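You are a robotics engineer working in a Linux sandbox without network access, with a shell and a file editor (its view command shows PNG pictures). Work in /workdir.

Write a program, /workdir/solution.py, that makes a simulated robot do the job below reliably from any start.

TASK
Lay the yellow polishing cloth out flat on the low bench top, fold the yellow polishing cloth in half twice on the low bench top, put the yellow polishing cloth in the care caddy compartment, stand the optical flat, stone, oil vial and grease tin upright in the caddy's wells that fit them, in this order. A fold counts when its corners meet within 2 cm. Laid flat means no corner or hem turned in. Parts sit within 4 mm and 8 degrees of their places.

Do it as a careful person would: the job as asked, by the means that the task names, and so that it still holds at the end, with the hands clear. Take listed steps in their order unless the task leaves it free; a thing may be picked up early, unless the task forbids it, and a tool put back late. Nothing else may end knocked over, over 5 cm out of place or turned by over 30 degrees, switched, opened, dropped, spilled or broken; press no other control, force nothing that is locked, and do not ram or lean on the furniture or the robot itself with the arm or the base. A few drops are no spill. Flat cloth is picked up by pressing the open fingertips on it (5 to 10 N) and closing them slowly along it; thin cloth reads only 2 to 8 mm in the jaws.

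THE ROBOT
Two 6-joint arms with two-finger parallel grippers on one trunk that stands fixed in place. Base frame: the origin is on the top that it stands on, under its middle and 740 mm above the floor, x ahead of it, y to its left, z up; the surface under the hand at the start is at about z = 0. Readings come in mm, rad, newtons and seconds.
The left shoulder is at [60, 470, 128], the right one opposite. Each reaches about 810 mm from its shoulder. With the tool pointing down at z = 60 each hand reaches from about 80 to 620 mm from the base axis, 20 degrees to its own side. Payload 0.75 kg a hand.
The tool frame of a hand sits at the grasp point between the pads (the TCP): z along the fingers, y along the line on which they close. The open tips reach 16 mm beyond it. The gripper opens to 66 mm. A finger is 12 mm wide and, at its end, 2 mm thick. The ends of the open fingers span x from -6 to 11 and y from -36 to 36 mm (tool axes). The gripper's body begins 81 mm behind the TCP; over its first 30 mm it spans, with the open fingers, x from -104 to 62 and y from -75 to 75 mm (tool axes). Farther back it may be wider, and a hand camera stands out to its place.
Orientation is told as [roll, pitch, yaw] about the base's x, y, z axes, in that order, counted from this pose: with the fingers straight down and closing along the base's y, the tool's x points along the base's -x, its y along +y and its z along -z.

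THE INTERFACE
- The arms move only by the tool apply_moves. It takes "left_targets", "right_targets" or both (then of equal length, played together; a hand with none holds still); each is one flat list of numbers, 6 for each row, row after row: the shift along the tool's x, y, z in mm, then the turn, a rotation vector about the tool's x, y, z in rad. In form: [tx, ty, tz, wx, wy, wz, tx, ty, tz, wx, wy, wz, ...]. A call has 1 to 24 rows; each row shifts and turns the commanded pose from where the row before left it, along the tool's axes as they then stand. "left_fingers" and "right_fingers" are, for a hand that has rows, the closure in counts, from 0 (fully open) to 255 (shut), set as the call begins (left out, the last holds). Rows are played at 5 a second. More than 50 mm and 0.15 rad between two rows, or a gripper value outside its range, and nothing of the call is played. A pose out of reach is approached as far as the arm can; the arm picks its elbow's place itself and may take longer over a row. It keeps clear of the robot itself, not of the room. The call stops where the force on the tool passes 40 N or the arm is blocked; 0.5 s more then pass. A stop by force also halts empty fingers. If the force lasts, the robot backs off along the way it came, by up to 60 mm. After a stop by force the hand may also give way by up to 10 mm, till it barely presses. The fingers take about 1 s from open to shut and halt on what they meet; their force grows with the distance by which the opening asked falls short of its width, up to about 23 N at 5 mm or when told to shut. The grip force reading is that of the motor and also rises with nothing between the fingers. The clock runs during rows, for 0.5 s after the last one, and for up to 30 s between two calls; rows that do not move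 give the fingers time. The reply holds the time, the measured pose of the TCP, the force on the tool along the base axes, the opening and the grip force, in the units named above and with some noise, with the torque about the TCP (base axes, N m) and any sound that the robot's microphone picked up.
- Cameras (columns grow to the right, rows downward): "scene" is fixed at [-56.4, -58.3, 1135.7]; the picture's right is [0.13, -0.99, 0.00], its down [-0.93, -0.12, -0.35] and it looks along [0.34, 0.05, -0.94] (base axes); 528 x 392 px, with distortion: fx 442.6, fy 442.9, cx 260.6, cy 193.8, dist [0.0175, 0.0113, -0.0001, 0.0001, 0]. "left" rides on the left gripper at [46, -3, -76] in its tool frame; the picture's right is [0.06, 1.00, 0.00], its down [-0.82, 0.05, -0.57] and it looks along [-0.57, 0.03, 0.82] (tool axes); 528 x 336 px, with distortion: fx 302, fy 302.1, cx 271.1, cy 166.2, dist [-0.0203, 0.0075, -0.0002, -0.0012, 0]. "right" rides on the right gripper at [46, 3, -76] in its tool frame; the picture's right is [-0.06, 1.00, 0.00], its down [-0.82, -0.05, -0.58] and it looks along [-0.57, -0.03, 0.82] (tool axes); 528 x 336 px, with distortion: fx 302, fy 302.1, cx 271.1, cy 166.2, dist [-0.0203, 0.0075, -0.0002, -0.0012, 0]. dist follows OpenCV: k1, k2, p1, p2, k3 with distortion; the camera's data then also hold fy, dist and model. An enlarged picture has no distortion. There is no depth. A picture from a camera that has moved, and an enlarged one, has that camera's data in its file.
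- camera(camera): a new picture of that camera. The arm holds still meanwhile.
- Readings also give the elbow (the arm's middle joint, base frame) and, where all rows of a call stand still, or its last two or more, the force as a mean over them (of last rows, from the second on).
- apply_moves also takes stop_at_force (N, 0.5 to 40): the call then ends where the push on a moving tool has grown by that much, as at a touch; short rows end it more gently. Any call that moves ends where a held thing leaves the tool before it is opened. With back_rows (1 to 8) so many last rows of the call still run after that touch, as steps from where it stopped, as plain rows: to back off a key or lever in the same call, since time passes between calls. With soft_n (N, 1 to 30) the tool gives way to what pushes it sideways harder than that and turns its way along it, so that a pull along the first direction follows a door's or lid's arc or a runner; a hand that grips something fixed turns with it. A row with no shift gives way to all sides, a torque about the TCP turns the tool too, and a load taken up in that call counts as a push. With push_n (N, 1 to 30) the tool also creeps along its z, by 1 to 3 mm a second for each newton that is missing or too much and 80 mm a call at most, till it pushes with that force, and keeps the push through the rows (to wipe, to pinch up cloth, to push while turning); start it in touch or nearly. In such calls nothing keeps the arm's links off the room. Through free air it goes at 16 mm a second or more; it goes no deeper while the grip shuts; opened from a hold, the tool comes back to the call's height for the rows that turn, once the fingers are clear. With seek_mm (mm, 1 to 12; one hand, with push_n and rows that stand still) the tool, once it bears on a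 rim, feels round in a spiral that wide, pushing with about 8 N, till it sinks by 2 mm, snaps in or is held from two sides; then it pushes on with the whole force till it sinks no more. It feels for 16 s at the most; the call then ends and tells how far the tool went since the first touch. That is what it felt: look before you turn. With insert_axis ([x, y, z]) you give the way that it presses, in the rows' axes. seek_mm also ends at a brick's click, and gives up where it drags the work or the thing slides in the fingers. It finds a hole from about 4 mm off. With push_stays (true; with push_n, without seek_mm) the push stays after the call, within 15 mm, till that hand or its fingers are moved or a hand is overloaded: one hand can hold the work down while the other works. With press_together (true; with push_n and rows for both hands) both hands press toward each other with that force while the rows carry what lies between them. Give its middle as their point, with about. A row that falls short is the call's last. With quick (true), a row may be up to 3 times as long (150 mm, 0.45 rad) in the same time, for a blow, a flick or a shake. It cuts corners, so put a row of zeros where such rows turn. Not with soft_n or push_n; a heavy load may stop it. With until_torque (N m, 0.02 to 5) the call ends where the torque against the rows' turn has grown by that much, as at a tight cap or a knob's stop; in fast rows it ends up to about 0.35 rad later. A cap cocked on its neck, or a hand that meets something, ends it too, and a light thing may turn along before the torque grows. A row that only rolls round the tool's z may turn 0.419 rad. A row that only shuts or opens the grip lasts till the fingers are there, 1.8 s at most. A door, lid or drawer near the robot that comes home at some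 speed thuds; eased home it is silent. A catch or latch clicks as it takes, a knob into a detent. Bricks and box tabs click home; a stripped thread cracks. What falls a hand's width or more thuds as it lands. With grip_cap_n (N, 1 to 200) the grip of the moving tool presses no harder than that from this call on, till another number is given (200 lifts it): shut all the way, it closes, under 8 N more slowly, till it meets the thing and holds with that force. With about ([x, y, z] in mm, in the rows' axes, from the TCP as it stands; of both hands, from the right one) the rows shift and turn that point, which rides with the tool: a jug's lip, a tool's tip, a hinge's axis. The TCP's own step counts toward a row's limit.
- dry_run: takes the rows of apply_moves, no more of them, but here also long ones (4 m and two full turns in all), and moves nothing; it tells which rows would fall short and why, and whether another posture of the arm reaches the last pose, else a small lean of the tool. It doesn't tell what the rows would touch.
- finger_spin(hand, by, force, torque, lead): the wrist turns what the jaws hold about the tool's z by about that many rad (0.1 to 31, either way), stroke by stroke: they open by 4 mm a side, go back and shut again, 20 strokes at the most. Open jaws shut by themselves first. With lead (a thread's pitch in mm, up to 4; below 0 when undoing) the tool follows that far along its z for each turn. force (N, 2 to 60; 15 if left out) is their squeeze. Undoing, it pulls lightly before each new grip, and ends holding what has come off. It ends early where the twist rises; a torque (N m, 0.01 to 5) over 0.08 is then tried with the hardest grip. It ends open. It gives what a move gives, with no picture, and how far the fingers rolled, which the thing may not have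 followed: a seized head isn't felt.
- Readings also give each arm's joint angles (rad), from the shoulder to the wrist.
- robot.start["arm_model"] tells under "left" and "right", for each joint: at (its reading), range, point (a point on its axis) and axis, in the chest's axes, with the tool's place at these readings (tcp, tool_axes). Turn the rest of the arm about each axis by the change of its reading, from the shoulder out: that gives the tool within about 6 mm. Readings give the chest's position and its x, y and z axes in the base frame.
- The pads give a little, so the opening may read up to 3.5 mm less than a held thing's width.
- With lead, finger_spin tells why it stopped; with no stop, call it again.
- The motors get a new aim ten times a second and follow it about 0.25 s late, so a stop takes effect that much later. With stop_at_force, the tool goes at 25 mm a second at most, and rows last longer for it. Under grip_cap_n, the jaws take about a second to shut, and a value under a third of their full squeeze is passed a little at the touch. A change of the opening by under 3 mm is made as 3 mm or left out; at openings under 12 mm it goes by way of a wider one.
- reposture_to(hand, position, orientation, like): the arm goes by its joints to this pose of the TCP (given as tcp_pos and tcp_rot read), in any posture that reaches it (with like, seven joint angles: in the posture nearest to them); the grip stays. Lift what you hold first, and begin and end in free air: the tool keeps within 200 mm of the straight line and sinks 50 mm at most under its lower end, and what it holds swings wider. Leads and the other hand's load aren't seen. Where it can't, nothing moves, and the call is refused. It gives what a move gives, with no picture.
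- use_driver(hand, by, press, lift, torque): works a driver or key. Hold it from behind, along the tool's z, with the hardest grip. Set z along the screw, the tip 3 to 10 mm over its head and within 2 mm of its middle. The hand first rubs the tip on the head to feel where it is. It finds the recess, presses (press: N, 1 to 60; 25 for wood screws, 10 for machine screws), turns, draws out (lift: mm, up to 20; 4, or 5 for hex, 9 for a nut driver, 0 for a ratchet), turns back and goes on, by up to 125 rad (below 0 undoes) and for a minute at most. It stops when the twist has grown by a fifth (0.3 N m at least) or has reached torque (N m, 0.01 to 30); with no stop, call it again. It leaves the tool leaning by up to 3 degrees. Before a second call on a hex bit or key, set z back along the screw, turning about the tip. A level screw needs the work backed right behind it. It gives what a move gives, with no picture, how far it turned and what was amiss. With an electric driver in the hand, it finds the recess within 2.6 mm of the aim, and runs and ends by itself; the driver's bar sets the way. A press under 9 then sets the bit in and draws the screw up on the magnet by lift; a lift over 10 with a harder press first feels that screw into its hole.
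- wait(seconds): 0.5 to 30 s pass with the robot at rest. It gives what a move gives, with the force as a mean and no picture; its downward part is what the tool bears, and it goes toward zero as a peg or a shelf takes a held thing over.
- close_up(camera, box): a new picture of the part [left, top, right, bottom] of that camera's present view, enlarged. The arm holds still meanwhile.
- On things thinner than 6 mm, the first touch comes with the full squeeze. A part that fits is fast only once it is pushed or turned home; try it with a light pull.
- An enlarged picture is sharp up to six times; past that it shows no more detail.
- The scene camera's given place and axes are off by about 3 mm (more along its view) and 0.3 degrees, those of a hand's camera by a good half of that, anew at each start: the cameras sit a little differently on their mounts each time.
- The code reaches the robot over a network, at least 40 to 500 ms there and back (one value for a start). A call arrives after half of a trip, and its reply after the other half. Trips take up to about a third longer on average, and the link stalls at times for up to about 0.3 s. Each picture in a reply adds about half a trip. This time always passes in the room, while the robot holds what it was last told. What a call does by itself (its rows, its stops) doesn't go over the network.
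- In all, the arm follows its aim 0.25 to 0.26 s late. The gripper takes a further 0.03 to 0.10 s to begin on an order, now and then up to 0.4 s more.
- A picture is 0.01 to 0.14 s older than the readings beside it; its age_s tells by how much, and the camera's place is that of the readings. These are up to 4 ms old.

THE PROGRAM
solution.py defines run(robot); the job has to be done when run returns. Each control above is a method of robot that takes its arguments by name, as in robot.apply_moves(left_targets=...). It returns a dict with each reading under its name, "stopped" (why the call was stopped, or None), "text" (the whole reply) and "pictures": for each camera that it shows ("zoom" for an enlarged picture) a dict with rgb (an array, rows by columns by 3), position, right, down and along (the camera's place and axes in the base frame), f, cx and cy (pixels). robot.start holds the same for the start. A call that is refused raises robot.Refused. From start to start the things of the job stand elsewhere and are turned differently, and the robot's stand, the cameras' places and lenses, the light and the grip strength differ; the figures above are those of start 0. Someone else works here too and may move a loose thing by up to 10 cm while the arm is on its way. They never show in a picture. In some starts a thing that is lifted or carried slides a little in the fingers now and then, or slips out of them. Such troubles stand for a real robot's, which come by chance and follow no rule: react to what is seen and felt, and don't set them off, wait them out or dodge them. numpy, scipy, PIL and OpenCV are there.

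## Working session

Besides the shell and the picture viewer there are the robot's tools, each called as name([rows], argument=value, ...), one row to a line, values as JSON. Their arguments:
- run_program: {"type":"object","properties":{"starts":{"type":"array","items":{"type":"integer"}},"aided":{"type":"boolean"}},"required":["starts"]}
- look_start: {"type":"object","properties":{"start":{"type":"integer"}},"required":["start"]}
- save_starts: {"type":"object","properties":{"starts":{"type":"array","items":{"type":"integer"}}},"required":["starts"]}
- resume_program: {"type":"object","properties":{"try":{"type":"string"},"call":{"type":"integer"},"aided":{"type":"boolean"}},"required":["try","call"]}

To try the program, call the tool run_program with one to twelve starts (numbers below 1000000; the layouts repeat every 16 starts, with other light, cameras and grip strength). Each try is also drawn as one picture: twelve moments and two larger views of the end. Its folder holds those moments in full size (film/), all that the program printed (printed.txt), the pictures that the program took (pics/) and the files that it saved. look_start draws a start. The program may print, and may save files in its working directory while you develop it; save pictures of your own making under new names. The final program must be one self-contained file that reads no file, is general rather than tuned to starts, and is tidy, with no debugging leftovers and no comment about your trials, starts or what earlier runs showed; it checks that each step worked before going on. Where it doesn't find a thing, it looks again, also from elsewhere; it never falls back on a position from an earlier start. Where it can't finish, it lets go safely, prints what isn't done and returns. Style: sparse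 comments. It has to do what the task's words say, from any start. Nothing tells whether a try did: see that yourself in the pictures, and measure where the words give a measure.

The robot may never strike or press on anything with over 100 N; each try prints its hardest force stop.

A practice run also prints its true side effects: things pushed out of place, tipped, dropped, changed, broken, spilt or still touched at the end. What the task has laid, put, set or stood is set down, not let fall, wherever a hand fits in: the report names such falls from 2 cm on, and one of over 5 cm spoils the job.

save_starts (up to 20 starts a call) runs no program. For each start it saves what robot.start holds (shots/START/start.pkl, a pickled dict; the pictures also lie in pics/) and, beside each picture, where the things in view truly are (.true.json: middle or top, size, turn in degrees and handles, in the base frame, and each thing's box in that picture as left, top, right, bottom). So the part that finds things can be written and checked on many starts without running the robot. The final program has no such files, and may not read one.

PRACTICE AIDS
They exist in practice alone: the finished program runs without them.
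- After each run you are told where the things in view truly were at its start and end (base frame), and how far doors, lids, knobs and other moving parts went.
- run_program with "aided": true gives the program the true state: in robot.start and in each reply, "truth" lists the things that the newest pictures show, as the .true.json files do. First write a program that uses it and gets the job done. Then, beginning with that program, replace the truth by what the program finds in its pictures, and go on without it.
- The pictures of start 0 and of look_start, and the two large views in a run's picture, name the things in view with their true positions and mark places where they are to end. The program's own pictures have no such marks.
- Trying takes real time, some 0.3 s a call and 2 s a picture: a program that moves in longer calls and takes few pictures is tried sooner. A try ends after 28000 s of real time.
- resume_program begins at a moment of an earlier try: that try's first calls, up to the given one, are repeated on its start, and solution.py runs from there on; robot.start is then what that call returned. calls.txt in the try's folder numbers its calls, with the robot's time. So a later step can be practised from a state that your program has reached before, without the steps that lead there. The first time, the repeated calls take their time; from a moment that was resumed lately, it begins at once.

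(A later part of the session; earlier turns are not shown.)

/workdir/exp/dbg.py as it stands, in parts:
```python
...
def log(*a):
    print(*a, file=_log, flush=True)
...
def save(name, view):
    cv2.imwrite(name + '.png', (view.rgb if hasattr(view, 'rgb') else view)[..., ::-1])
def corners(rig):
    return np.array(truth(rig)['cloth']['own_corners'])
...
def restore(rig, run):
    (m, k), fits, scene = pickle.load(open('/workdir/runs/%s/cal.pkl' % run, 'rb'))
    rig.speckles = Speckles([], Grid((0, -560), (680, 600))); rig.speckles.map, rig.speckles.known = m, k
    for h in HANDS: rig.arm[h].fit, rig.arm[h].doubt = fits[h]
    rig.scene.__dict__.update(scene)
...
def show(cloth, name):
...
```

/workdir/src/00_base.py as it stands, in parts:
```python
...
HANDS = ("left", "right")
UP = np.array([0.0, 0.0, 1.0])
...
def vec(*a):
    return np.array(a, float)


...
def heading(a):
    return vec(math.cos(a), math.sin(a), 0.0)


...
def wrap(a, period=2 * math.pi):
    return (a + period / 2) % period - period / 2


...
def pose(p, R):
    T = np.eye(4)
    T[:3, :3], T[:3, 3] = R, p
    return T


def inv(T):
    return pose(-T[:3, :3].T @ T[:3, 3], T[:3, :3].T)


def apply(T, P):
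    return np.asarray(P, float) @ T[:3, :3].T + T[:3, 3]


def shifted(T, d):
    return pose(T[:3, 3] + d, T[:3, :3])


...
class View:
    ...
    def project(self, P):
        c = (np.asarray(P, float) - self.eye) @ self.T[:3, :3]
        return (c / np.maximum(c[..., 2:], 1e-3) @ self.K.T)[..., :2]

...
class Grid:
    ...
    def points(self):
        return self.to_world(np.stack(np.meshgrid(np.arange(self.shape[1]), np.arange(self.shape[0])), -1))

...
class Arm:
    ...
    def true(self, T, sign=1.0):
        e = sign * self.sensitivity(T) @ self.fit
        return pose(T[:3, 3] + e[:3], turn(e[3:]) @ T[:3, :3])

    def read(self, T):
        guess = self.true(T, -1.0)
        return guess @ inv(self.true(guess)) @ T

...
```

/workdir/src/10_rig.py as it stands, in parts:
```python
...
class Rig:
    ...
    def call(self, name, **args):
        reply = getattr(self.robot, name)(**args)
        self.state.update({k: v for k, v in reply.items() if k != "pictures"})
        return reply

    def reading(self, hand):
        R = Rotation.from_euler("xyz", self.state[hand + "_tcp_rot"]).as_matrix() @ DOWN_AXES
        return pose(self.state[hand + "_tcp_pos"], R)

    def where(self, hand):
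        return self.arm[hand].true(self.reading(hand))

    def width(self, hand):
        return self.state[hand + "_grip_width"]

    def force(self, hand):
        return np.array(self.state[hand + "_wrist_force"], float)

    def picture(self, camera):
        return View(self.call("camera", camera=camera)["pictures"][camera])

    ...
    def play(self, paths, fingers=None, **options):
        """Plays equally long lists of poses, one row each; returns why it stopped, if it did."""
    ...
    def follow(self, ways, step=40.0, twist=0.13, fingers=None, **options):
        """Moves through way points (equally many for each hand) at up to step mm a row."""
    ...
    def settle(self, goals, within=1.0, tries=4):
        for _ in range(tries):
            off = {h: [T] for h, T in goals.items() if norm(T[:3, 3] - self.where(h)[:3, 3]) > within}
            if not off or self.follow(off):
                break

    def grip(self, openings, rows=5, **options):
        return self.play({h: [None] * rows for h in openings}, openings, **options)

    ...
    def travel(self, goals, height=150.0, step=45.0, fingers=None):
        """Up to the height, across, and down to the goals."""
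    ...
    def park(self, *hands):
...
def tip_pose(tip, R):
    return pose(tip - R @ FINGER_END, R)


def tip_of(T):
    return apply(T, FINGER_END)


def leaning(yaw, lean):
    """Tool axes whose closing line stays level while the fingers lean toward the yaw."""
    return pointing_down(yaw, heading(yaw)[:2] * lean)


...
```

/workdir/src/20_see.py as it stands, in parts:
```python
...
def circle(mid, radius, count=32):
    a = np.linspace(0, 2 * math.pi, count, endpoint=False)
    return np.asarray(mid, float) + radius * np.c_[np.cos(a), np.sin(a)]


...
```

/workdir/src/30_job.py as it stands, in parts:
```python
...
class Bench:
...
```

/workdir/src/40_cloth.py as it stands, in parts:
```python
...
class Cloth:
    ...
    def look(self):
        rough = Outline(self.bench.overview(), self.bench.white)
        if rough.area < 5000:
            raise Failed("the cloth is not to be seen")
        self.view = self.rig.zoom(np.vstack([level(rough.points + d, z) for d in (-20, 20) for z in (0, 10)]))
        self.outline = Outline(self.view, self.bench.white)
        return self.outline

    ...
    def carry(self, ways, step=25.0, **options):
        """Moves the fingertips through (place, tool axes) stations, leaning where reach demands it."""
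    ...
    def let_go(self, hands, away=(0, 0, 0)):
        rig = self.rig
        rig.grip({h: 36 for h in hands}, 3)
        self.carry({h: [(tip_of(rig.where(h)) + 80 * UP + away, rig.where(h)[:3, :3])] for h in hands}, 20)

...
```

```bash
cd /workdir && cat exp/e19.py exp/e18.py exp/e17.py exp/e15.py exp/e13.py exp/e11.py; cat build.py dev/lib.py dev/halo.py dev/mont.py dev/raw.py
```

```text
def press(rig,goals,opening,push,height=100):
    rig.travel({h: shifted(T, 45 * UP) for h, T in goals.items()}, height, fingers={h: opening for h in goals})
    near = {h: shifted(T, 11 * UP) for h, T in goals.items()}
    rig.follow({h: [T] for h, T in near.items()}, 15)
    rig.settle(near, 1.5, 1)
    rig.play({h: [None] * 6 for h in goals}, push_n=push)
def run(robot):
    rig=Rig(robot); restore(rig,'009_start0')
    for k,(opening,push,mode,inset,dx) in enumerate(eval(open('/workdir/exp/var.txt').read())):
        rig.picture('scene'); C=corners(rig); x=C[:,0].mean()+dx
        y=min(np.interp(x,C[[1,0],0],C[[1,0],1]),np.interp(x,C[[2,3],0],C[[2,3],1]))-2
        goals={'left':tip_pose(vec(x,y-inset,0),leaning(math.pi/2,0)),'right':tip_pose(vec(x,y-147,0),leaning(-math.pi/2,0))}
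        press(rig,goals,opening,push); ws=[]
        W=lambda:ws.append([rig.width(h) for h in HANDS])
        rig.grip({h:0 for h in HANDS},5,push_n=push); W()
        if mode:
            rig.grip({h:14 for h in HANDS},2,push_n=push)
            rig.follow({h:[shifted(T,22*UP)] for h,T in goals.items()},10)
            rig.grip({h:mode for h in HANDS},3)
            rig.play({h: [None] * 5 for h in goals}, push_n=push)
            rig.grip({h:0 for h in HANDS},5,push_n=push); W()
        rig.follow({h:[shifted(T,50*UP)] for h,T in goals.items()},10); rig.follow({h:[shifted(T,70*UP)] for h,T in goals.items()},10); W()
        rig.picture('scene'); D=(corners(rig)-C).astype(int)
        log(k,(opening,push,mode,inset,dx),'len',(C[[0,3],0]-C[[1,2],0]).tolist(),'w',ws,'bottom',D[[1,0],0],'top',D[[2,3],0],'dy',D[:,1])
        rig.follow({h:[shifted(T,14*UP)] for h,T in goals.items()},10); rig.grip({h:36 for h in HANDS},3); rig.follow({h:[shifted(T,100*UP)] for h,T in goals.items()},25)
        rig.picture('scene'); C=corners(rig); y=C[:,1].mean()-78
        goals={'left':tip_pose(vec(C[1:3,0].max()+22,y,0),leaning(-math.pi/2,0)),'right':tip_pose(vec(C[[0,3],0].min()-22,y,0),leaning(math.pi/2,0))}
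        press(rig,goals,0,5,160)
        gap=(316-44)-(goals['right'][0,3]-goals['left'][0,3])+16
        rig.follow({h:[shifted(rig.where(h),vec(s*gap/2+338-C[:,0].mean(),-20-y,0))] for h,s in zip(HANDS,(-1,1))},10,push_n=5)
        rig.follow({h:[shifted(rig.where(h),120*UP)] for h in HANDS},25)
        rig.travel({'left':pose(vec(300,120,160),leaning(0,0)),'right':pose(vec(330,-160,160),leaning(0,0))},160)
def slide(rig,h,p,d):
    T=tip_pose(at(p,0),leaning(0.9,0.4*(p[0]>350)))
    rig.travel({h: shifted(T, 40 * UP)}, 100, fingers={h: 0})
    rig.follow({h:[shifted(T,8*UP)]},15)
    ax=(T[:3,:3].T@-UP).round(3).tolist(); rig.play({h:[None]*5},push_n=6,insert_axis=ax)
    rig.follow({h:[shifted(rig.where(h),at(d,0))]},10,push_n=6,insert_axis=ax)
    rig.follow({h:[shifted(rig.where(h),80*UP)]},25)
def run(robot):
    rig=Rig(robot); restore(rig,'009_start0')
    h='right'; rows=[]
    for k,(opening,push,mode,inset) in enumerate(eval(open('/workdir/exp/var.txt').read())):
        rig.picture('scene'); C=corners(rig); x=295
        y=min(np.interp(x,C[[1,0],0],C[[1,0],1]),np.interp(x,C[[2,3],0],C[[2,3],1]))-2
        log(k,(opening,push,mode,inset),C.astype(int).tolist())
        T=tip_pose(vec(x,y-inset,0),leaning(-math.pi/2,0))
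        rig.travel({h: shifted(T, 50 * UP)}, 100, fingers={h: opening})
        rig.travel({'left':pose(vec(x+28,y+85,36),leaning(-math.pi/2-0.3,0.6))},60,fingers={'left':66})
        rig.follow({h:[shifted(T,10*UP)]},15); rig.settle({h:shifted(T,10*UP)},1.5,2)
        rig.play({h:[None]*7},push_n=push); f=rig.force(h)[2]
        ims=[]; ws=[]
        def snap(z):
            v=rig.picture('left'); u=v.project(vec(x,y,z))
            b=[int(np.clip(u[0]-88,0,352)),int(np.clip(u[1]-56,0,224))]
            ims.append(cv2.resize(rig.call('close_up',camera='left',box=b+[b[0]+176,b[1]+112])['pictures']['zoom']['rgb'][::-1,::-1].copy(),None,fx=.7,fy=.7,interpolation=cv2.INTER_AREA)); ws.append(rig.width(h))
        if mode=='slow':
            for o in np.arange(opening-8,8,-8): rig.grip({h:o},1,push_n=push)
        if mode=='cap': rig.grip({h:0},12,push_n=push,grip_cap_n=6); ws.append(rig.width(h))
        if mode=='twice': rig.grip({h:0},5,push_n=push); ws.append(rig.width(h)); rig.grip({h:24},3,push_n=push)
        rig.grip({h:0},5,push_n=push,grip_cap_n=200); snap(12)
        rig.follow({h:[shifted(T,50*UP)]},10); rig.follow({h:[shifted(T,45*UP)]},10); snap(28)
        log('   f',f,'widths',ws,(corners(rig)-C).astype(int)[:,0])
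        rows.append(np.hstack(ims)); save('s%d'%k,rows[-1])
        rig.follow({h:[shifted(T,8*UP)]},10); rig.grip({h:40},3); rig.follow({h:[shifted(T,70*UP)]},20)
        rig.picture('scene'); C=corners(rig)
        rig.travel({'left':pose(vec(330,230,200),leaning(-math.pi/2,0))},100)
        slide(rig,h,C[[0,3]].mean(0)[:2]+(-25,-55),vec(500-C[0,0]+25,0))
        rig.picture('scene'); C=corners(rig)
        slide(rig,h,C[[1,2]].mean(0)[:2]+(25,-55),vec(178-C[1,0]-5,0))
def quad(sh):
    return sorted([t['at'] for t in sh.tips()],key=lambda p:-p[0])
def tilt(rig,h):
    R=rig.where(h)[:3,:3]; return np.degrees([R[2,1],R[2,0]]).round(2).tolist(), rig.state[h+'_torque']
def press(rig,goals,opening,push):
    rig.travel({h: shifted(T, 50 * UP) for h, T in goals.items()}, 130, fingers={h: opening for h in goals})
    near = {h: shifted(T, 12 * UP) for h, T in goals.items()}
    rig.follow({h: [T] for h, T in near.items()}, 15)
    rig.settle(near, 1.5, 3)
    log('  near',[(tip_of(rig.where(h)) - tip_of(T),tilt(rig,h)) for h,T in goals.items()])
    rig.play({h: [None] * 7 for h in goals}, push_n=push)
    log("  pressed", [(tip_of(rig.where(h)) - tip_of(T), rig.force(h),tilt(rig,h)) for h, T in goals.items()])
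def rect(cloth,name):
    sh=cloth.look(); show(cloth,name)
    r=cv2.minAreaRect(sh.points.astype(np.float32)); log('rect',np.r_[r[0],r[1],r[2]]); return r
def run(robot):
    rig=Rig(robot); restore(rig,'009_start0')
    bench=Bench(rig); cloth=Cloth(bench,170)
    V=eval(open('/workdir/exp/var.txt').read())
    try:
        (cx,cy),(w,h),ang=rect(cloth,'c1')
        along=wrap(math.radians(ang+(90 if w>h else 0))-math.pi/2,math.pi)+math.pi/2; u=heading(along); mid=vec(cx+V['bias'],cy,0); half=min(w,h)/2
        goals={'left':tip_pose(mid+u*(half-V['hem']),leaning(along,0)),'right':tip_pose(mid-u*(half-V['fold']),leaning(along+math.pi,0))}
        if V.get('dry'):
            rig.travel({h:shifted(T,50*UP+s*u*20) for (h,T),s in zip(goals.items(),(1,-1))})
            log(norm(tip_of(rig.where('left'))-tip_of(rig.where('right'))),rig.call('dry_run',left_targets=[2,0,0,0,0,0]*20,right_targets=[2,0,0,0,0,0]*20)['text'][:600])
        press(rig,goals,V['open'],V['push'])
        rig.grip({h:0 for h in HANDS},7,push_n=V['push'])
        rig.picture('scene'); log('  shut',corners(rig).tolist(),[rig.width(h) for h in HANDS],[tilt(rig,h) for h in HANDS])
        tips={h:tip_of(T) for h,T in goals.items()}
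        st=lambda places:{h:[(tips[h]+vec(s,0,z),T[:3,:3]) for s,z in places] for h,T in goals.items()}
        cloth.carry(st([(0,60),(0,175),(30,175)]),15)
        rig.picture('scene'); log('hanging',corners(rig).tolist(),rig.width('left'),rig.width('right'))
        cloth.carry(st([(30,140),(-85,40),(-135,12)]),15)
        cloth.let_go(HANDS,vec(-15,0,0))
        (cx,cy),(w,h),ang=rect(cloth,'c2')
        a=wrap(math.radians(ang),math.pi/2); u=heading(a+math.pi/2); v=heading(a); along=a+math.pi/2
        P=(cloth.outline.points-(cx,cy))@np.c_[v[:2],u[:2]]; lo=P.min(0); Q=P[P[:,0]<lo[0]+40]; lo[1],hi=Q[:,1].min(),Q[:,1].max(); mid=vec(cx,cy,0)+v*(lo[0]+V['in']-27)
        goals={'left':tip_pose(mid+u*(hi-V['hem']),leaning(along,0)),'right':tip_pose(mid+u*(lo[1]+V['fold']),leaning(along+math.pi,0))}
        press(rig,goals,54,7)
        for o in (44,34,24,14,0):
            rig.play({h:[shifted(rig.where(h),v*4.5),None] for h in HANDS},{h:o for h in HANDS},push_n=7)
        rig.grip({h:0 for h in HANDS},2,push_n=7)
        rig.picture('scene'); log('  shut',corners(rig).tolist(),[rig.width(h) for h in HANDS],[tip_of(rig.where(h))-tip_of(T) for h,T in goals.items()])
        st=lambda places:{h:[(tip_of(T)+vec(s+22,0,z),T[:3,:3]) for s,z in places] for h,T in goals.items()}
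        cloth.carry(st([(0,50),(60,120),(150,175)]),20)
        save('c3h',rig.zoom(level(vec(350,0)+rectangle((0,0),170)))); log('hanging',corners(rig).tolist(),rig.width('left'),rig.width('right'))
        cloth.carry(st([(150,135),(60,45),(22,14)]),15)
        cloth.let_go(HANDS,vec(-15,0,0))
        rect(cloth,'c3')
    except Failed as e: log('FAILED',e)
def pinch2(cloth,goals,opening,push):
    rig=cloth.rig
    rig.travel({h: shifted(T, 50 * UP) for h, T in goals.items()}, 130, fingers={h: opening for h in goals})
    near = {h: shifted(T, 10 * UP) for h, T in goals.items()}
    rig.follow({h: [T] for h, T in near.items()}, 15)
    rig.settle(near, 2.0, 2)
    axis=unit(sum(T[:3,:3].T@-UP for T in goals.values())).round(3).tolist()
    o=dict(push_n=push,insert_axis=axis)
    try: rig.play({h: [None] * 6 for h in goals}, **o)
    except rig.robot.Refused as e:
        log('refused',e); o=dict(push_n=push); rig.play({h: [None] * 6 for h in goals}, **o)
    log("  pressed", [(h, tip_of(rig.where(h)) - tip_of(T), rig.force(h)) for h, T in goals.items()])
    rig.grip({h: 0 for h in goals}, 7, **o)
    log("  pinch", [(h, tip_of(rig.where(h)) - tip_of(T), rig.width(h)) for h, T in goals.items()])
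    rig.picture('scene'); log('  shut',corners(rig).tolist())
    stopped = rig.follow({h: [shifted(T, 45 * UP)] for h, T in goals.items()}, 10)
    log("  lifted", stopped, [(h, tip_of(rig.where(h))[2], rig.width(h)) for h, T in goals.items()])

def quad(sh):
    return sorted([t['at'] for t in sh.tips()],key=lambda p:-p[0])
def halve(cloth,goals,swing,tail,way,name,opening,push):
    rig=cloth.rig
    log([round(rig.arm[h].margin(T),2) for h,T in goals.items()])
    pinch2(cloth,goals,opening,push)
    tips={h:tip_of(T) for h,T in goals.items()}; mid=sum(tips.values())/2
    log('pinched',corners(rig).tolist())
    def st(places): return {h:[(p+turn([0,0,swing*k])@(tips[h]-mid),turn([0,0,swing*k])@T[:3,:3]) for p,k in places] for h,T in goals.items()}
    cloth.carry(st([(mid+185*UP,0)]+[(mid+(tail-mid)*k+185*UP,k) for k in (0.33,0.67,1)]),20)
    save(name+'h',rig.zoom(level(tail[:2]+rectangle((0,0),170)))); log('hanging',corners(rig).tolist(),rig.width('left'),rig.width('right'))
    cloth.carry(st([(tail+150*UP,1),(tail+way*125+40*UP,1),(tail+way*175+13*UP,1)]),15)
    cloth.let_go(HANDS,way*15)
    sh=cloth.look(); show(cloth,name)
    r=cv2.minAreaRect(sh.points.astype(np.float32)); log('rect',np.r_[r[0],r[1],r[2]])
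    return r

def run(robot):
    rig=Rig(robot); restore(rig,'009_start0')
    bench=Bench(rig); cloth=Cloth(bench,170)
    try:
        sh=cloth.look(); (cx,cy),(w,h),ang=cv2.minAreaRect(sh.points.astype(np.float32))
        along=wrap(math.radians(ang+(90 if w>h else 0))-math.pi/2,math.pi)+math.pi/2; u=heading(along); mid=vec(cx+10,cy,0); half=min(w,h)/2
        goals={'left':tip_pose(mid+u*(half-22),leaning(along,0)),'right':tip_pose(mid-u*(half-20),leaning(along+math.pi,-0.38))}
        (cx,cy),(w,h),ang=halve(cloth,goals,0,vec(380,20,0),vec(-1,0,0),'c2',66,10)
        a=wrap(math.radians(ang),math.pi/2); u=heading(a+math.pi/2); v=heading(a); along=a+math.pi/2
        P=(cloth.outline.points-(cx,cy))@np.c_[v[:2],u[:2]]; lo,hi=P.min(0),P.max(0); mid=vec(cx,cy,0)+v*(lo[0]+25)
        goals={'left':tip_pose(mid+u*(hi[1]-24),leaning(along,0)),'right':tip_pose(mid+u*(lo[1]+22),leaning(along+math.pi,-0.38))}
        pinch2(cloth,goals,66,10)
        log('pinched',corners(rig).tolist())
        st=lambda places:{h:[(tip_of(T)+vec(s,0,z),T[:3,:3]) for s,z in places] for h,T in goals.items()}
        cloth.carry(st([(60,120),(150,175)]),20)
        save('c3h',rig.zoom(level(vec(350,0)+rectangle((0,0),170)))); log('hanging',corners(rig).tolist(),rig.width('left'),rig.width('right'))
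        cloth.carry(st([(150,135),(60,45),(22,26),(28,8)]),15)
        rig.play({h:[None]*4 for h in HANDS},push_n=6); rig.grip({h:66 for h in HANDS},6,push_n=6)
        cloth.carry({h:[(tip_of(rig.where(h))+80*UP,rig.where(h)[:3,:3])] for h in HANDS},20)
        sh=cloth.look(); show(cloth,'c3')
    except Failed as e: log('FAILED',e)
def pinch2(cloth,goals,opening,push):
    rig=cloth.rig
    rig.travel({h: shifted(T, 50 * UP) for h, T in goals.items()}, 130, fingers={h: opening for h in goals})
    near = {h: shifted(T, 10 * UP) for h, T in goals.items()}
    rig.follow({h: [T] for h, T in near.items()}, 15)
    rig.settle(near, 2.0, 2)
    axis=(list(goals.values())[0][:3,:3].T@-UP).round(3).tolist()
    o=dict(push_n=push,insert_axis=axis)
    try: rig.play({h: [None] * 6 for h in goals}, **o)
    except rig.robot.Refused as e:
        log('refused',e); o=dict(push_n=push); rig.play({h: [None] * 6 for h in goals}, **o)
    log("  pressed", [(h, tip_of(rig.where(h)) - tip_of(T), rig.force(h)) for h, T in goals.items()])
    rig.grip({h: 0 for h in goals}, 7, **o)
    log("  pinch", [(h, tip_of(rig.where(h)) - tip_of(T), rig.width(h)) for h, T in goals.items()])
    stopped = rig.follow({h: [shifted(T, 45 * UP)] for h, T in goals.items()}, 10)
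    log("  lifted", stopped, [(h, tip_of(rig.where(h))[2], rig.width(h)) for h, T in goals.items()])

def quad(sh):
    return sorted([t['at'] for t in sh.tips()],key=lambda p:-p[0])
def halve(cloth,goals,swing,tail,way,name,opening,push):
    rig=cloth.rig
    log([round(rig.arm[h].margin(T),2) for h,T in goals.items()])
    pinch2(cloth,goals,opening,push)
    tips={h:tip_of(T) for h,T in goals.items()}; mid=sum(tips.values())/2
    log('pinched',corners(rig).tolist())
    def st(places): return {h:[(p+turn([0,0,swing*k])@(tips[h]-mid),turn([0,0,swing*k])@T[:3,:3]) for p,k in places] for h,T in goals.items()}
    cloth.carry(st([(mid+185*UP,0)]+[(mid+(tail-mid)*k+185*UP,k) for k in (0.33,0.67,1)]),20)
    save(name+'h',rig.zoom(level(tail[:2]+rectangle((0,0),170)))); log('hanging',corners(rig).tolist(),rig.width('left'),rig.width('right'))
    cloth.carry(st([(tail+150*UP,1),(tail+way*125+40*UP,1),(tail+way*175+13*UP,1)]),15)
    cloth.let_go(HANDS,way*15)
    sh=cloth.look(); show(cloth,name)
    r=cv2.minAreaRect(sh.points.astype(np.float32)); log('rect',np.r_[r[0],r[1],r[2]])
    return r
def run(robot):
    rig=Rig(robot); restore(rig,'009_start0')
    bench=Bench(rig); cloth=Cloth(bench,170)
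    try:
        sh=cloth.look(); P=quad(sh)
        a,b=sorted(P[:2],key=lambda p:-p[1]); c,d=sorted(P[-2:],key=lambda p:-p[1])
        l,r=(a+c)/2+(7,0),(b+d)/2+(7,0); u=unit(r-l)
        goals={'left':tip_pose(at(l+14*u,0),leaning(bearing(u),0)),'right':tip_pose(at(r-14*u,0),leaning(bearing(-u),0))}
        (cx,cy),(w,h),ang=halve(cloth,goals,math.pi/2,vec(335,90,0),vec(0,-1,0),'c1',48,7)
        along=wrap(math.radians(ang+(90 if w>h else 0))-math.pi/2,math.pi)+math.pi/2; u=heading(along); mid=vec(cx+8,cy,0); half=min(w,h)/2-18
        goals={'left':tip_pose(mid+u*half,leaning(along,-0.25)),'right':tip_pose(mid-u*half,leaning(along+math.pi,-0.25))}
        halve(cloth,goals,0,vec(380,20,0),vec(-1,0,0),'c2',66,9)
    except Failed as e: log('FAILED',e)
def wipe(cloth,spots,d,push=7):
    rig=cloth.rig
    goals={h:cloth.pinch_pose(h,p,bearing(d)+math.pi/2)[1] for h,p in spots.items()}
    rig.travel({h: shifted(T, 40 * UP) for h, T in goals.items()}, 130, fingers={h: 0 for h in goals})
    near = {h: shifted(T, 7 * UP) for h, T in goals.items()}
    rig.follow({h: [T] for h, T in near.items()}, 15)
    rig.settle(near, 2.0, 2)
    rig.play({h: [None] * 5 for h in goals}, push_n=push)
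    log('pressed',[(tip_of(rig.where(h)),rig.force(h)) for h in goals])
    s=rig.follow({h:[shifted(rig.where(h),at(d,0))] for h in goals},8,push_n=push)
    log('wiped',s,[(tip_of(rig.where(h)),rig.force(h)) for h in goals])
    rig.follow({h:[shifted(rig.where(h),80*UP)] for h in goals},20)
def quad(sh):
    return sorted([t['at'] for t in sh.tips()],key=lambda p:-p[0])
def halve(cloth,spots,along,tail,way,name):
    rig=cloth.rig
    goals={h:cloth.pinch_pose(h,p,along)[1] for h,p in spots.items()}
    ok=cloth.pinch(goals)
    mid=np.mean(list(spots.values()),0)
    save(name+'p',rig.zoom(level(mid+rectangle((0,0),170)))); log('pinched',corners(rig).tolist(),[tip_of(rig.where(h)) for h in goals])
    swing=turn([0,0,wrap(bearing(way)+math.pi/2-along,math.pi)])
    up={h:pointing_down(bearing(-T[:3,0])) for h,T in goals.items()}
    st=lambda places:{h:[(at(tail+way*s,z)+swing@at(spots[h]-mid,0),swing@up[h]) for s,z in places] for h in goals}
    cloth.carry({h:[(at(spots[h],185),up[h])] for h in goals},20)
    cloth.carry(st([(-10,185)]),20)
    save(name+'h',rig.zoom(level(tail+rectangle((0,0),170)))); log('hanging',corners(rig).tolist())
    cloth.carry(st([(-10,150),(115,40),(165,12)]),15)
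    log('laid',corners(rig).tolist())
    cloth.let_go(list(goals),at(way*15,0))
def run(robot):
    rig=Rig(robot); restore(rig,'009_start0')
    bench=Bench(rig); cloth=Cloth(bench,170)
    try:
        sh=cloth.look(); show(cloth,'c0')
        a,b=sorted(quad(sh)[-2:],key=lambda p:-p[1])
        wipe(cloth,{'left':a+(12,-25),'right':b+(12,25)},vec(-45,0))
        sh=cloth.look(); show(cloth,'c1')
        P=quad(sh)
        a,b=sorted(P[:2],key=lambda p:-p[1]); c,d=sorted(P[-2:],key=lambda p:-p[1])
        l,r=(a+c)/2,(b+d)/2; u=unit(r-l)
        halve(cloth,{'left':l+14*u,'right':r-14*u},bearing(u),vec(230,-30),vec(1,0),'f1')
        sh=cloth.look(); show(cloth,'c2')
        (cx,cy),(w,h),ang=cv2.minAreaRect(sh.points.astype(np.float32)); log('rect',cx,cy,w,h,ang)
        along=math.radians(ang+(90 if w>h else 0))
        halve(cloth,{'right':vec(cx,cy)},along,vec(320,0),vec(0,-1),'f2')
        sh=cloth.look(); show(cloth,'c3')
        log('rect',cv2.minAreaRect(sh.points.astype(np.float32)))
    except Failed as e: log('FAILED',e)
import sys,glob
parts=sorted(glob.glob('/workdir/src/*.py'))
s=''.join(open(p).read() for p in parts)
if len(sys.argv)>1:
    s+='\n\n'+open('/workdir/exp/dbg.py').read()+'\n\n'+open(sys.argv[1]).read()
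open('/workdir/solution.py','w').write(s)
compile(s,'solution.py','exec')
import glob,pickle,sys,os
src=''.join(open(p).read() for p in sorted(glob.glob('/workdir/src/*.py')))
def log(*a): pass
exec(compile(src,'src','exec'))
np.set_printoptions(precision=2, suppress=True, linewidth=200)
def mkview(d):
    v=View.__new__(View); v.__dict__.update(d); return v
def sheet(ims,c,out='/workdir/dev/m.png',scale=1.0):
    ims=[cv2.resize(i,None,fx=scale,fy=scale,interpolation=cv2.INTER_AREA) if scale!=1 else i for i in ims]
    h=max(i.shape[0] for i in ims);w=max(i.shape[1] for i in ims)
    M=np.zeros((h*((len(ims)+c-1)//c),w*min(c,len(ims)),3),np.uint8)
    for k,i in enumerate(ims): M[k//c*h:k//c*h+i.shape[0],k%c*w:k%c*w+i.shape[1]]=i
    cv2.imwrite(out,M[...,::-1])
def text(im,s,at=(3,14),col=(255,0,0),size=0.45):
    cv2.putText(im,str(s),tuple(int(a) for a in at),cv2.FONT_HERSHEY_SIMPLEX,size,col,1,cv2.LINE_AA)
from lib import *
ims=[]
for f in sorted(glob.glob('/workdir/runs/009_start*/c[1-5].pkl')):
    d,white,T=pickle.load(open(f,'rb')); v=mkview(d); sh=Outline(v,white)
    if sh.area<26000: continue
    P=sh.points; t=np.roll(P,-4,0)-np.roll(P,4,0); t/=np.linalg.norm(t,axis=1,keepdims=True); n=np.c_[t[:,1],-t[:,0]]
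    g=sh.grid; top=g.warp(v,v.rgb,0).astype(np.float32); grey=(top/white).mean(2)
    ring=lambda ds:np.median([g.sample(grey,P+n*k) for k in ds],0)
    near=ring((4,5,6,7)); 
    dist=cv2.distanceTransform(1-sh.mask,cv2.DIST_L2,3)
    ok=((dist>22)&(dist<60)&(grey>0.7)).astype(np.float32)
    bg=cv2.GaussianBlur(grey*ok,(0,0),30)/(cv2.GaussianBlur(ok,(0,0),30)+1e-6)
    halo=ndimage.median_filter(1-near/g.sample(bg,P),15,mode='wrap')
    G=Grid(sh.mid-210,sh.mid+210); im=G.warp(v,v.rgb,2)
    for p,h in zip(P+n*12,halo):
        c=cv2.applyColorMap(np.uint8([[np.clip(h/0.4,0,1)*255]]),cv2.COLORMAP_JET)[0,0][::-1]
        cv2.circle(im,tuple(G.to_cell(p).astype(int).tolist()),2,c.tolist(),-1)
    for c in T['cloth']['own_corners']: cv2.drawMarker(im,tuple(G.to_cell(c).astype(int).tolist()),(255,0,255),cv2.MARKER_CROSS,9,2)
    im=im[::-1,::-1].copy(); text(im,f[-14:-4]); ims.append(im)
sheet(ims[:20],5,scale=0.75)
import sys
from PIL import Image, ImageDraw
def mont(files,out,cols=3,scale=1.0):
    ims=[Image.open(f).convert('RGB') for f in files]
    ims=[i.resize((int(i.width*scale),int(i.height*scale)),Image.LANCZOS) for i in ims]
    w=max(i.width for i in ims);h=max(i.height for i in ims)
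    rows=(len(ims)+cols-1)//cols
    M=Image.new('RGB',(w*min(cols,len(ims)),h*rows))
    for k,i in enumerate(ims):
        ImageDraw.Draw(i).text((3,3),files[k].split('/')[-1][:-4],fill=(255,0,0))
        M.paste(i,((k%cols)*w,(k//cols)*h))
    M.save(out)
if __name__=='__main__':
    mont(sys.argv[3:],'/workdir/dev/m.png',int(sys.argv[1]),float(sys.argv[2]))
import sys,pickle,cv2,numpy as np
ims=[]
for f in sys.argv[2:]:
    d=pickle.load(open(f,'rb'))[0]
    ims.append(cv2.resize(d['rgb'],None,fx=1.5,fy=1.5,interpolation=cv2.INTER_CUBIC))
    print(f,d['rgb'].shape,d['K'][0,0])
h=max(i.shape[0] for i in ims);w=max(i.shape[1] for i in ims);c=int(sys.argv[1])
M=np.zeros((h*((len(ims)+c-1)//c),w*c,3),np.uint8)
for k,i in enumerate(ims): M[k//c*h:k//c*h+i.shape[0],k%c*w:k%c*w+i.shape[1]]=i
cv2.imwrite('dev/m.png',M[...,::-1])
```

View /workdir/start0/pics/000_scene.png

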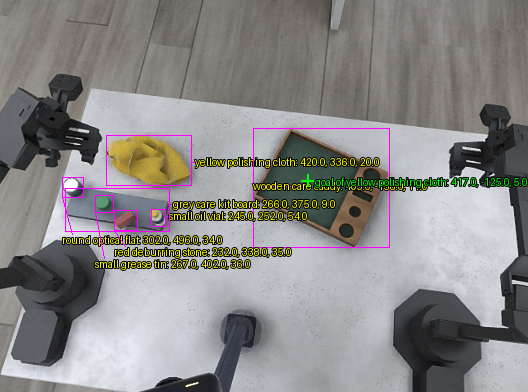

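```bash
cd /workdir && cat shots/0/pics/000_scene.true.json | head -c 5000; ls runs; ls runs/024_start0
```

```text
{"time_s": 0.0, "things": [{"name": "yellow polishing cloth", "centre": [420.0, 336.0, 20.0], "corners": [[352.0, 245.0, 26.0], [388.0, 196.0, 14.0], [462.0, 412.0, 1.0], [420.0, 444.0, 16.0]], "top_z": 84.0, "own_corners": [[476.0, 338.0, 1.0], [420.0, 444.0, 16.0], [404.0, 343.0, 84.0], [357.0, 239.0, 1.0]], "lies_open": 0.24, "box": [106, 135, 191, 185]}, {"name": "low bench top", "top": [230.0, -200.0, 0.0], "size": [1480.0, 780.0], "yaw": 90.0}, {"name": "care caddy compartment", "top": [417.0, -125.0, 5.0], "size": [212.0, 212.0], "yaw": 161.0}, {"name": "wooden care caddy", "centre": [405.0, -158.0, 11.0], "size": [230.0, 300.0, 22.0], "yaw": 161.0, "tilt": 0, "foot_top_z": [0.0, 22.0], "box": [253, 128, 389, 247]}, {"name": "round optical flat", "centre": [302.0, 496.0, 34.0], "size": [44.0, 44.0, 32.0], "yaw": -50.0, "tilt": 0, "foot_top_z": [18.0, 50.0], "box": [62, 177, 83, 197]}, {"name": "red deburring stone", "centre": [232.0, 338.0, 35.0], "size": [18.0, 50.0, 34.0], "yaw": 44.0, "tilt": 0, "foot_top_z": [18.0, 52.0], "box": [114, 210, 137, 230]}, {"name": "small oil vial", "centre": [245.0, 252.0, 54.0], "size": [28.0, 28.0, 72.0], "yaw": 174.0, "tilt": 0, "foot_top_z": [18.0, 90.0], "box": [151, 209, 165, 226]}, {"name": "small grease tin", "centre": [267.0, 402.0, 36.0], "size": [36.0, 36.0, 36.0], "yaw": 88.0, "tilt": 0, "foot_top_z": [18.0, 54.0], "box": [95, 195, 113, 212]}, {"name": "grey care kit board", "centre": [266.0, 375.0, 9.0], "size": [260.0, 80.0, 18.0], "yaw": 88.0, "tilt": 0, "foot_top_z": [0.0, 18.0], "box": [65, 188, 169, 231]}]}002_start1
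003_start0
004_start0
004_start10
004_start4
005_start0
006_start0
007_start0
008_start0
009_start0
009_start1
009_start10
009_start12
009_start2
009_start3
009_start4
009_start6
010_start0
011_start0
012_start0
013_start0
014_start0
015_start0
016_start0
017_start0
018_start0
019_start0
020_start0
021_start0
022_start0
023_start0
024_start0
calls.txt
film
film.png
log.txt
pics
printed.txt
solution.py
```

```bash
cd /workdir && cat > exp/e20.py <<'EOF'
def press(rig,goals,opening,push):
    rig.travel({h: shifted(T, 50 * UP) for h, T in goals.items()}, 130, fingers={h: opening for h in goals})
    near = {h: shifted(T, 11 * UP) for h, T in goals.items()}
    rig.follow({h: [T] for h, T in near.items()}, 15)
    rig.settle(near, 1.5, 2)
    rig.play({h: [None] * 6 for h in goals}, push_n=push)
    log("  pressed", [(tip_of(rig.where(h)) - tip_of(T), rig.force(h)) for h, T in goals.items()])
def rect(cloth,name):
    sh=cloth.look(); show(cloth,name)
    r=cv2.minAreaRect(sh.points.astype(np.float32)); log('rect',np.r_[r[0],r[1],r[2]]); return r
def run(robot):
    rig=Rig(robot); restore(rig,'009_start0')
    bench=Bench(rig); cloth=Cloth(bench,170)
    V=eval(open('/workdir/exp/var.txt').read())
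    try:
        (cx,cy),(w,h),ang=rect(cloth,'c1')
        along=wrap(math.radians(ang+(90 if w>h else 0))-math.pi/2,math.pi)+math.pi/2; u=heading(along); mid=vec(cx+V['bias'],cy,0); half=min(w,h)/2
        goals={'left':tip_pose(mid+u*(half-V['hem']),leaning(along,0)),'right':tip_pose(mid-u*(half-V['fold']),leaning(along+math.pi,0))}
        press(rig,goals,V['open'],V['push'])
        rig.grip({h:0 for h in HANDS},6,push_n=V['push'])
        rig.picture('scene'); log('  shut',corners(rig).tolist(),[rig.width(h) for h in HANDS])
        tips={h:tip_of(T) for h,T in goals.items()}
        st=lambda places:{h:[(tips[h]+vec(s,0,z),T[:3,:3]) for s,z in places] for h,T in goals.items()}
        cloth.carry(st([(0,60),(0,175),(50,175)]),15)
        rig.picture('scene'); log('hanging',corners(rig).tolist(),rig.width('left'),rig.width('right'))
        cloth.carry(st([(50,140),(-65,40),(-115,12)]),15)
        cloth.let_go(HANDS,vec(-15,0,0))
        rect(cloth,'c2')
    except Failed as e: log('FAILED',e)
EOF
echo "dict(bias=10,hem=14,fold=9,open=48,push=7)" > exp/var.txt; python3 build.py exp/e20.py
python3 - <<'EOF'
import json
for s in range(16):
    T={t['name'].split()[-1]:t for t in json.load(open(f'/workdir/shots/{s}/pics/000_scene.true.json'))['things']}
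    f=lambda n:(tuple(int(x) for x in T[n]['centre']),int(T[n].get('yaw',0)),int(T[n].get('tilt',0))) if n in T else None
    print(s,'top',T['top']['top'][:2],'cad',f('caddy')[0][:2],f('caddy')[1],'cloth',f('cloth')[0][:2],'board',f('board')[0][:2],f('board')[1],*[(n[0],)+f(n) if f(n) else None for n in('flat','stone','vial','tin')])
EOF
```

```text
0 top [230.0, -200.0] cad (405, -158) 161 cloth (420, 336) board (266, 375) 88 ('f', (302, 496, 34), -50, 0) ('s', (232, 338, 35), 44, 0) ('v', (245, 252, 54), 174, 0) ('t', (267, 402, 36), 88, 0)
1 top [230.0, -200.0] cad (436, -189) 6 cloth (495, 391) board (256, 375) 89 ('f', (223, 482, 34), -4, 0) ('s', (230, 322, 35), -124, 0) ('v', (331, 261, 14), -89, 90) ('t', (342, 400, 18), -89, 90)
2 top [230.0, -200.0] cad (408, -248) 142 cloth (489, 368) board (265, 370) 100 ('f', (235, 467, 34), -59, 0) ('s', (230, 386, 35), 106, 0) ('v', (335, 214, 14), -165, 90) ('t', (298, 402, 36), 79, 0)
3 top [280.0, -200.0] cad (454, -208) 10 cloth (539, 371) board (288, 359) 68 ('f', (344, 466, 34), 7, 0) ('s', (331, 397, 35), 177, 0) ('v', (162, 305, 14), 67, 90) ('t', (323, 237, 18), -112, 90)
4 top [180.0, -150.0] cad (352, -209) -13 cloth (447, 386) board (194, 357) 81 ('f', (231, 529, 22), -2, 90) ('s', (124, 329, 17), 177, 0) ('v', (206, 187, 14), 173, 90) ('t', (226, 366, 36), 158, 0)
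5 top [230.0, -200.0] cad (375, -263) -152 cloth (487, 410) board (218, 356) 70 ('f', (297, 409, 25), 175, 37) ('s', (246, 251, 9), 9, 90) ('v', (178, 307, 54), 43, 0) ('t', (205, 390, 36), 99, 0)
6 top [230.0, -200.0] cad (423, -296) -84 cloth (459, 325) board (251, 276) 110 ('f', (293, 235, 34), 90, 0) ('s', (229, 221, 35), -28, 0) ('v', (217, 145, 14), -70, 90) ('t', (269, 310, 36), 144, 0)
7 top [230.0, -150.0] cad (381, -198) -69 cloth (481, 404) board (304, 427) 89 ('f', (273, 523, 34), 160, 0) ('s', (248, 340, 29), 69, 34) ('v', (398, 316, 14), -96, 90) ('t', (389, 512, 18), 95, 90)
8 top [230.0, -200.0] cad (427, -221) 20 cloth (527, 373) board (249, 346) 78 ('f', (241, 474, 34), 18, 0) ('s', (242, 312, 35), 78, 0) ('v', (303, 415, 54), 60, 0) ('t', (247, 367, 36), 119, 0)
9 top [230.0, -200.0] cad (447, -246) -8 cloth (509, 318) board (241, 320) 74 ('f', (258, 430, 34), 174, 0) ('s', (308, 295, 9), 164, 90) ('v', (202, 218, 54), 142, 0) ('t', (173, 361, 18), -105, 90)
10 top [230.0, -200.0] cad (372, -111) -148 cloth (547, 367) board (272, 359) 91 ('f', (296, 234, 34), 40, 0) ('s', (199, 304, 9), -63, 90) ('v', (297, 400, 54), 77, 0) ('t', (234, 376, 36), 35, 0)
11 top [230.0, -150.0] cad (381, -229) -73 cloth (522, 449) board (255, 354) 87 ('f', (204, 520, 22), -155, 90) ('s', (325, 322, 9), 34, 90) ('v', (229, 326, 54), 146, 0) ('t', (256, 382, 36), 87, 0)
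12 top [280.0, -200.0] cad (445, -310) 11 cloth (537, 314) board (300, 350) 104 ('f', (390, 338, 22), -69, 90) ('s', (284, 301, 35), 160, 0) ('v', (398, 271, 14), -76, 90) ('t', (293, 377, 36), 104, 0)
13 top [230.0, -200.0] cad (402, -163) -127 cloth (487, 368) board (253, 295) 101 ('f', (306, 417, 22), 101, 90) ('s', (194, 228, 9), 41, 90) ('v', (338, 328, 14), -78, 90) ('t', (213, 377, 36), 155, 0)
14 top [230.0, -200.0] cad (367, -191) -33 cloth (510, 432) board (252, 386) 99 ('f', (320, 498, 22), 98, 90) ('s', (282, 308, 35), -95, 0) ('v', (341, 416, 14), 97, 90) ('t', (218, 475, 36), -42, 0)
15 top [230.0, -150.0] cad (386, -79) -134 cloth (471, 363) board (230, 388) 86 ('f', (224, 499, 34), 51, 0) ('s', (260, 285, 35), 176, 0) ('v', (327, 460, 14), 82, 90) ('t', (313, 383, 18), -98, 90)
```

resume_program(try="015_start0", call=207, aided=true)

```text
start 0: the program ran to its end; ended at 510 s after 19 calls; force stops 0; side effects: none; picture: runs/025_start0/film.png
truly, at the start (base frame, mm): yellow polishing cloth middle [420.0, 336.0, 20.0], its own corners [[476.0, 338.0, 1.0], [420.0, 444.0, 16.0], [404.0, 343.0, 84.0], [357.0, 239.0, 1.0]], 24% lying open; low bench top top [230.0, -200.0, 0.0], turned 90.0 degrees; care caddy compartment top [417.0, -125.0, 5.0], turned 161.0 degrees; wooden care caddy middle [405.0, -158.0, 11.0], turned 161.0 degrees; round optical flat middle [302.0, 496.0, 34.0], turned -50.0 degrees; red deburring stone middle [232.0, 338.0, 35.0], turned 44.0 degrees; small oil vial middle [245.0, 252.0, 54.0], turned 174.0 degrees; small grease tin middle [267.0, 402.0, 36.0], turned 88.0 degrees; grey care kit board middle [266.0, 375.0, 9.0], turned 88.0 degrees
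truly, at the end (base frame, mm): yellow polishing cloth middle [312.0, -40.0, 11.0], its own corners [[426.0, -117.0, 2.0], [266.0, -60.0, 2.0], [368.0, 72.0, 6.0], [358.0, 76.0, 2.0]], 32% lying open; low bench top top [230.0, -200.0, 0.0], turned 90.0 degrees; care caddy compartment top [417.0, -425.0, 5.0], turned 161.0 degrees; wooden care caddy middle [405.0, -458.0, 11.0], turned 161.0 degrees; round optical flat middle [302.0, 496.0, 34.0], turned -50.0 degrees; red deburring stone middle [232.0, 338.0, 35.0], turned 44.0 degrees; small oil vial middle [245.0, 252.0, 54.0], turned 174.0 degrees; small grease tin middle [267.0, 402.0, 36.0], turned 88.0 degrees; grey care kit board middle [266.0, 375.0, 9.0], turned 88.0 degrees
```

```bash
cd /workdir && cat runs/025_start0/log.txt; python3 dev/raw.py 2 runs/025_start0/c1.pkl runs/025_start0/c2.pkl; tail -3 runs/025_start0/calls.txt | cut -c1-150
```

```text
c1 [[501, 59, 3], [182, 54, 1], [177, 57, 2], [489, 63, 2]] sides [319.    5.9 312.1  12.7] 0.52 top 15.0
c1 area 48821 t 471.1 call 3
rect [338.6 -18.9 323.4 157.6   0.4]
  pressed [(array([ 1.8, -2.4,  0.6]), array([ 1.5, -1.3, 11.4])), (array([1.4, 0.7, 0.7]), array([-0.2,  2.2, 13.7]))]
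  shut [[495.0, 57.0, 3.0], [195.0, 47.0, 1.0], [195.0, 52.0, 2.0], [468.0, 68.0, 1.0]] [4.0, 3.6]
hanging [[435.0, -123.0, 2.0], [296.0, -65.0, 1.0], [395.0, 41.0, 9.0], [395.0, 53.0, 39.0]] 3.0 2.0
c2 [[426, -117, 2], [266, -60, 2], [368, 72, 6], [358, 76, 2]] sides [169.8 166.9  11.5 204.6] 0.32 top 45.0
c2 area 29528 t 509.4 call 19
rect [311.5 -38.5 169.4 233.5  16.3]
runs/025_start0/c1.pkl (393, 528, 3) 1289.4
runs/025_start0/c2.pkl (393, 528, 3) 2015.7
224 509.4 s apply_moves
225 509.6 s camera
226 509.9 s close_up
```

View /workdir/dev/m.png

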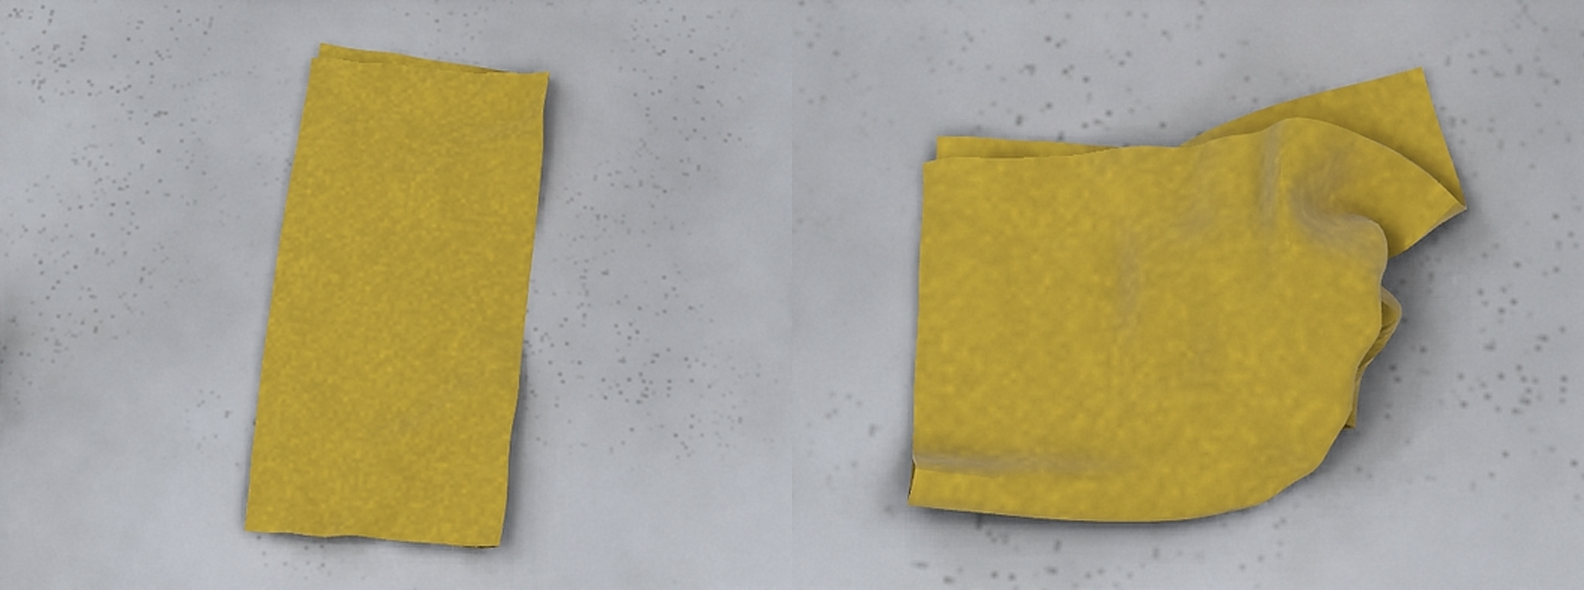

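```bash
cd /workdir
cat > exp/e21.py <<'EOF'
def run(robot):
    rig=Rig(robot); restore(rig,'009_start0')
    ims=[]
    for yaw,op in ((0,20),(math.pi,20),(math.pi/2,20),(math.pi/2,0)):
        rig.travel({'left':pose(vec(330,30,130),leaning(yaw-0.0001 if yaw<3 else -math.pi+0.1,0))},fingers={'left':op}) if yaw!=math.pi else None
        if yaw==math.pi: continue
        rig.travel({'right':pose(vec(300,-75,135),leaning(math.pi/2,1.0))},fingers={'right':66})
        v=rig.look('right',False); T=rig.where('left'); u=v.project(apply(T,vec(0,0,-5)))
        b=[int(np.clip(u[0]-88,0,352)),int(np.clip(u[1]-56,0,224))]
        z=View(rig.call('close_up',camera='right',box=b+[b[0]+176,b[1]+112])['pictures']['zoom']); z.T=v.T@inv(rig.reading('right')@v.mount)@z.T
        im=cv2.resize(z.rgb,None,fx=1.5,fy=1.5,interpolation=cv2.INTER_CUBIC); im=(255*(im/255.)**0.6).astype(np.uint8)
        for s in (-1,1):
            for x in (-6,0,6,11):
                for d in (16,0,-16):
                    p=z.project(apply(T,vec(x,s*rig.width('left')/2,d)))*1.5
                    cv2.circle(im,(int(p[0]),int(p[1])),2,(255,0,0) if x==-6 else (0,255,0) if s>0 else (0,0,255),-1)
        ims.append(im[::-1,::-1]); rig.park('right')
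    save('f',np.hstack(ims))
EOF
python3 build.py exp/e21.py
```

```text
(no output)
```

resume_program(try="015_start0", call=207)

```text
start 0: the program ran to its end; ended at 527 s after 22 calls; force stops 0; side effects: none; picture: runs/026_start0/film.png
truly, at the start (base frame, mm): yellow polishing cloth middle [420.0, 336.0, 20.0], its own corners [[476.0, 338.0, 1.0], [420.0, 444.0, 16.0], [404.0, 343.0, 84.0], [357.0, 239.0, 1.0]], 24% lying open; low bench top top [230.0, -200.0, 0.0], turned 90.0 degrees; care caddy compartment top [417.0, -125.0, 5.0], turned 161.0 degrees; wooden care caddy middle [405.0, -158.0, 11.0], turned 161.0 degrees; round optical flat middle [302.0, 496.0, 34.0], turned -50.0 degrees; red deburring stone middle [232.0, 338.0, 35.0], turned 44.0 degrees; small oil vial middle [245.0, 252.0, 54.0], turned 174.0 degrees; small grease tin middle [267.0, 402.0, 36.0], turned 88.0 degrees; grey care kit board middle [266.0, 375.0, 9.0], turned 88.0 degrees
truly, at the end (base frame, mm): yellow polishing cloth middle [338.0, -14.0, 3.0], its own corners [[501.0, 59.0, 3.0], [182.0, 54.0, 1.0], [177.0, 57.0, 2.0], [489.0, 63.0, 2.0]], 52% lying open; low bench top top [230.0, -200.0, 0.0], turned 90.0 degrees; care caddy compartment top [417.0, -425.0, 5.0], turned 161.0 degrees; wooden care caddy middle [405.0, -458.0, 11.0], turned 161.0 degrees; round optical flat middle [302.0, 496.0, 34.0], turned -50.0 degrees; red deburring stone middle [232.0, 338.0, 35.0], turned 44.0 degrees; small oil vial middle [245.0, 252.0, 54.0], turned 174.0 degrees; small grease tin middle [267.0, 402.0, 36.0], turned 88.0 degrees; grey care kit board middle [266.0, 375.0, 9.0], turned 88.0 degrees
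```

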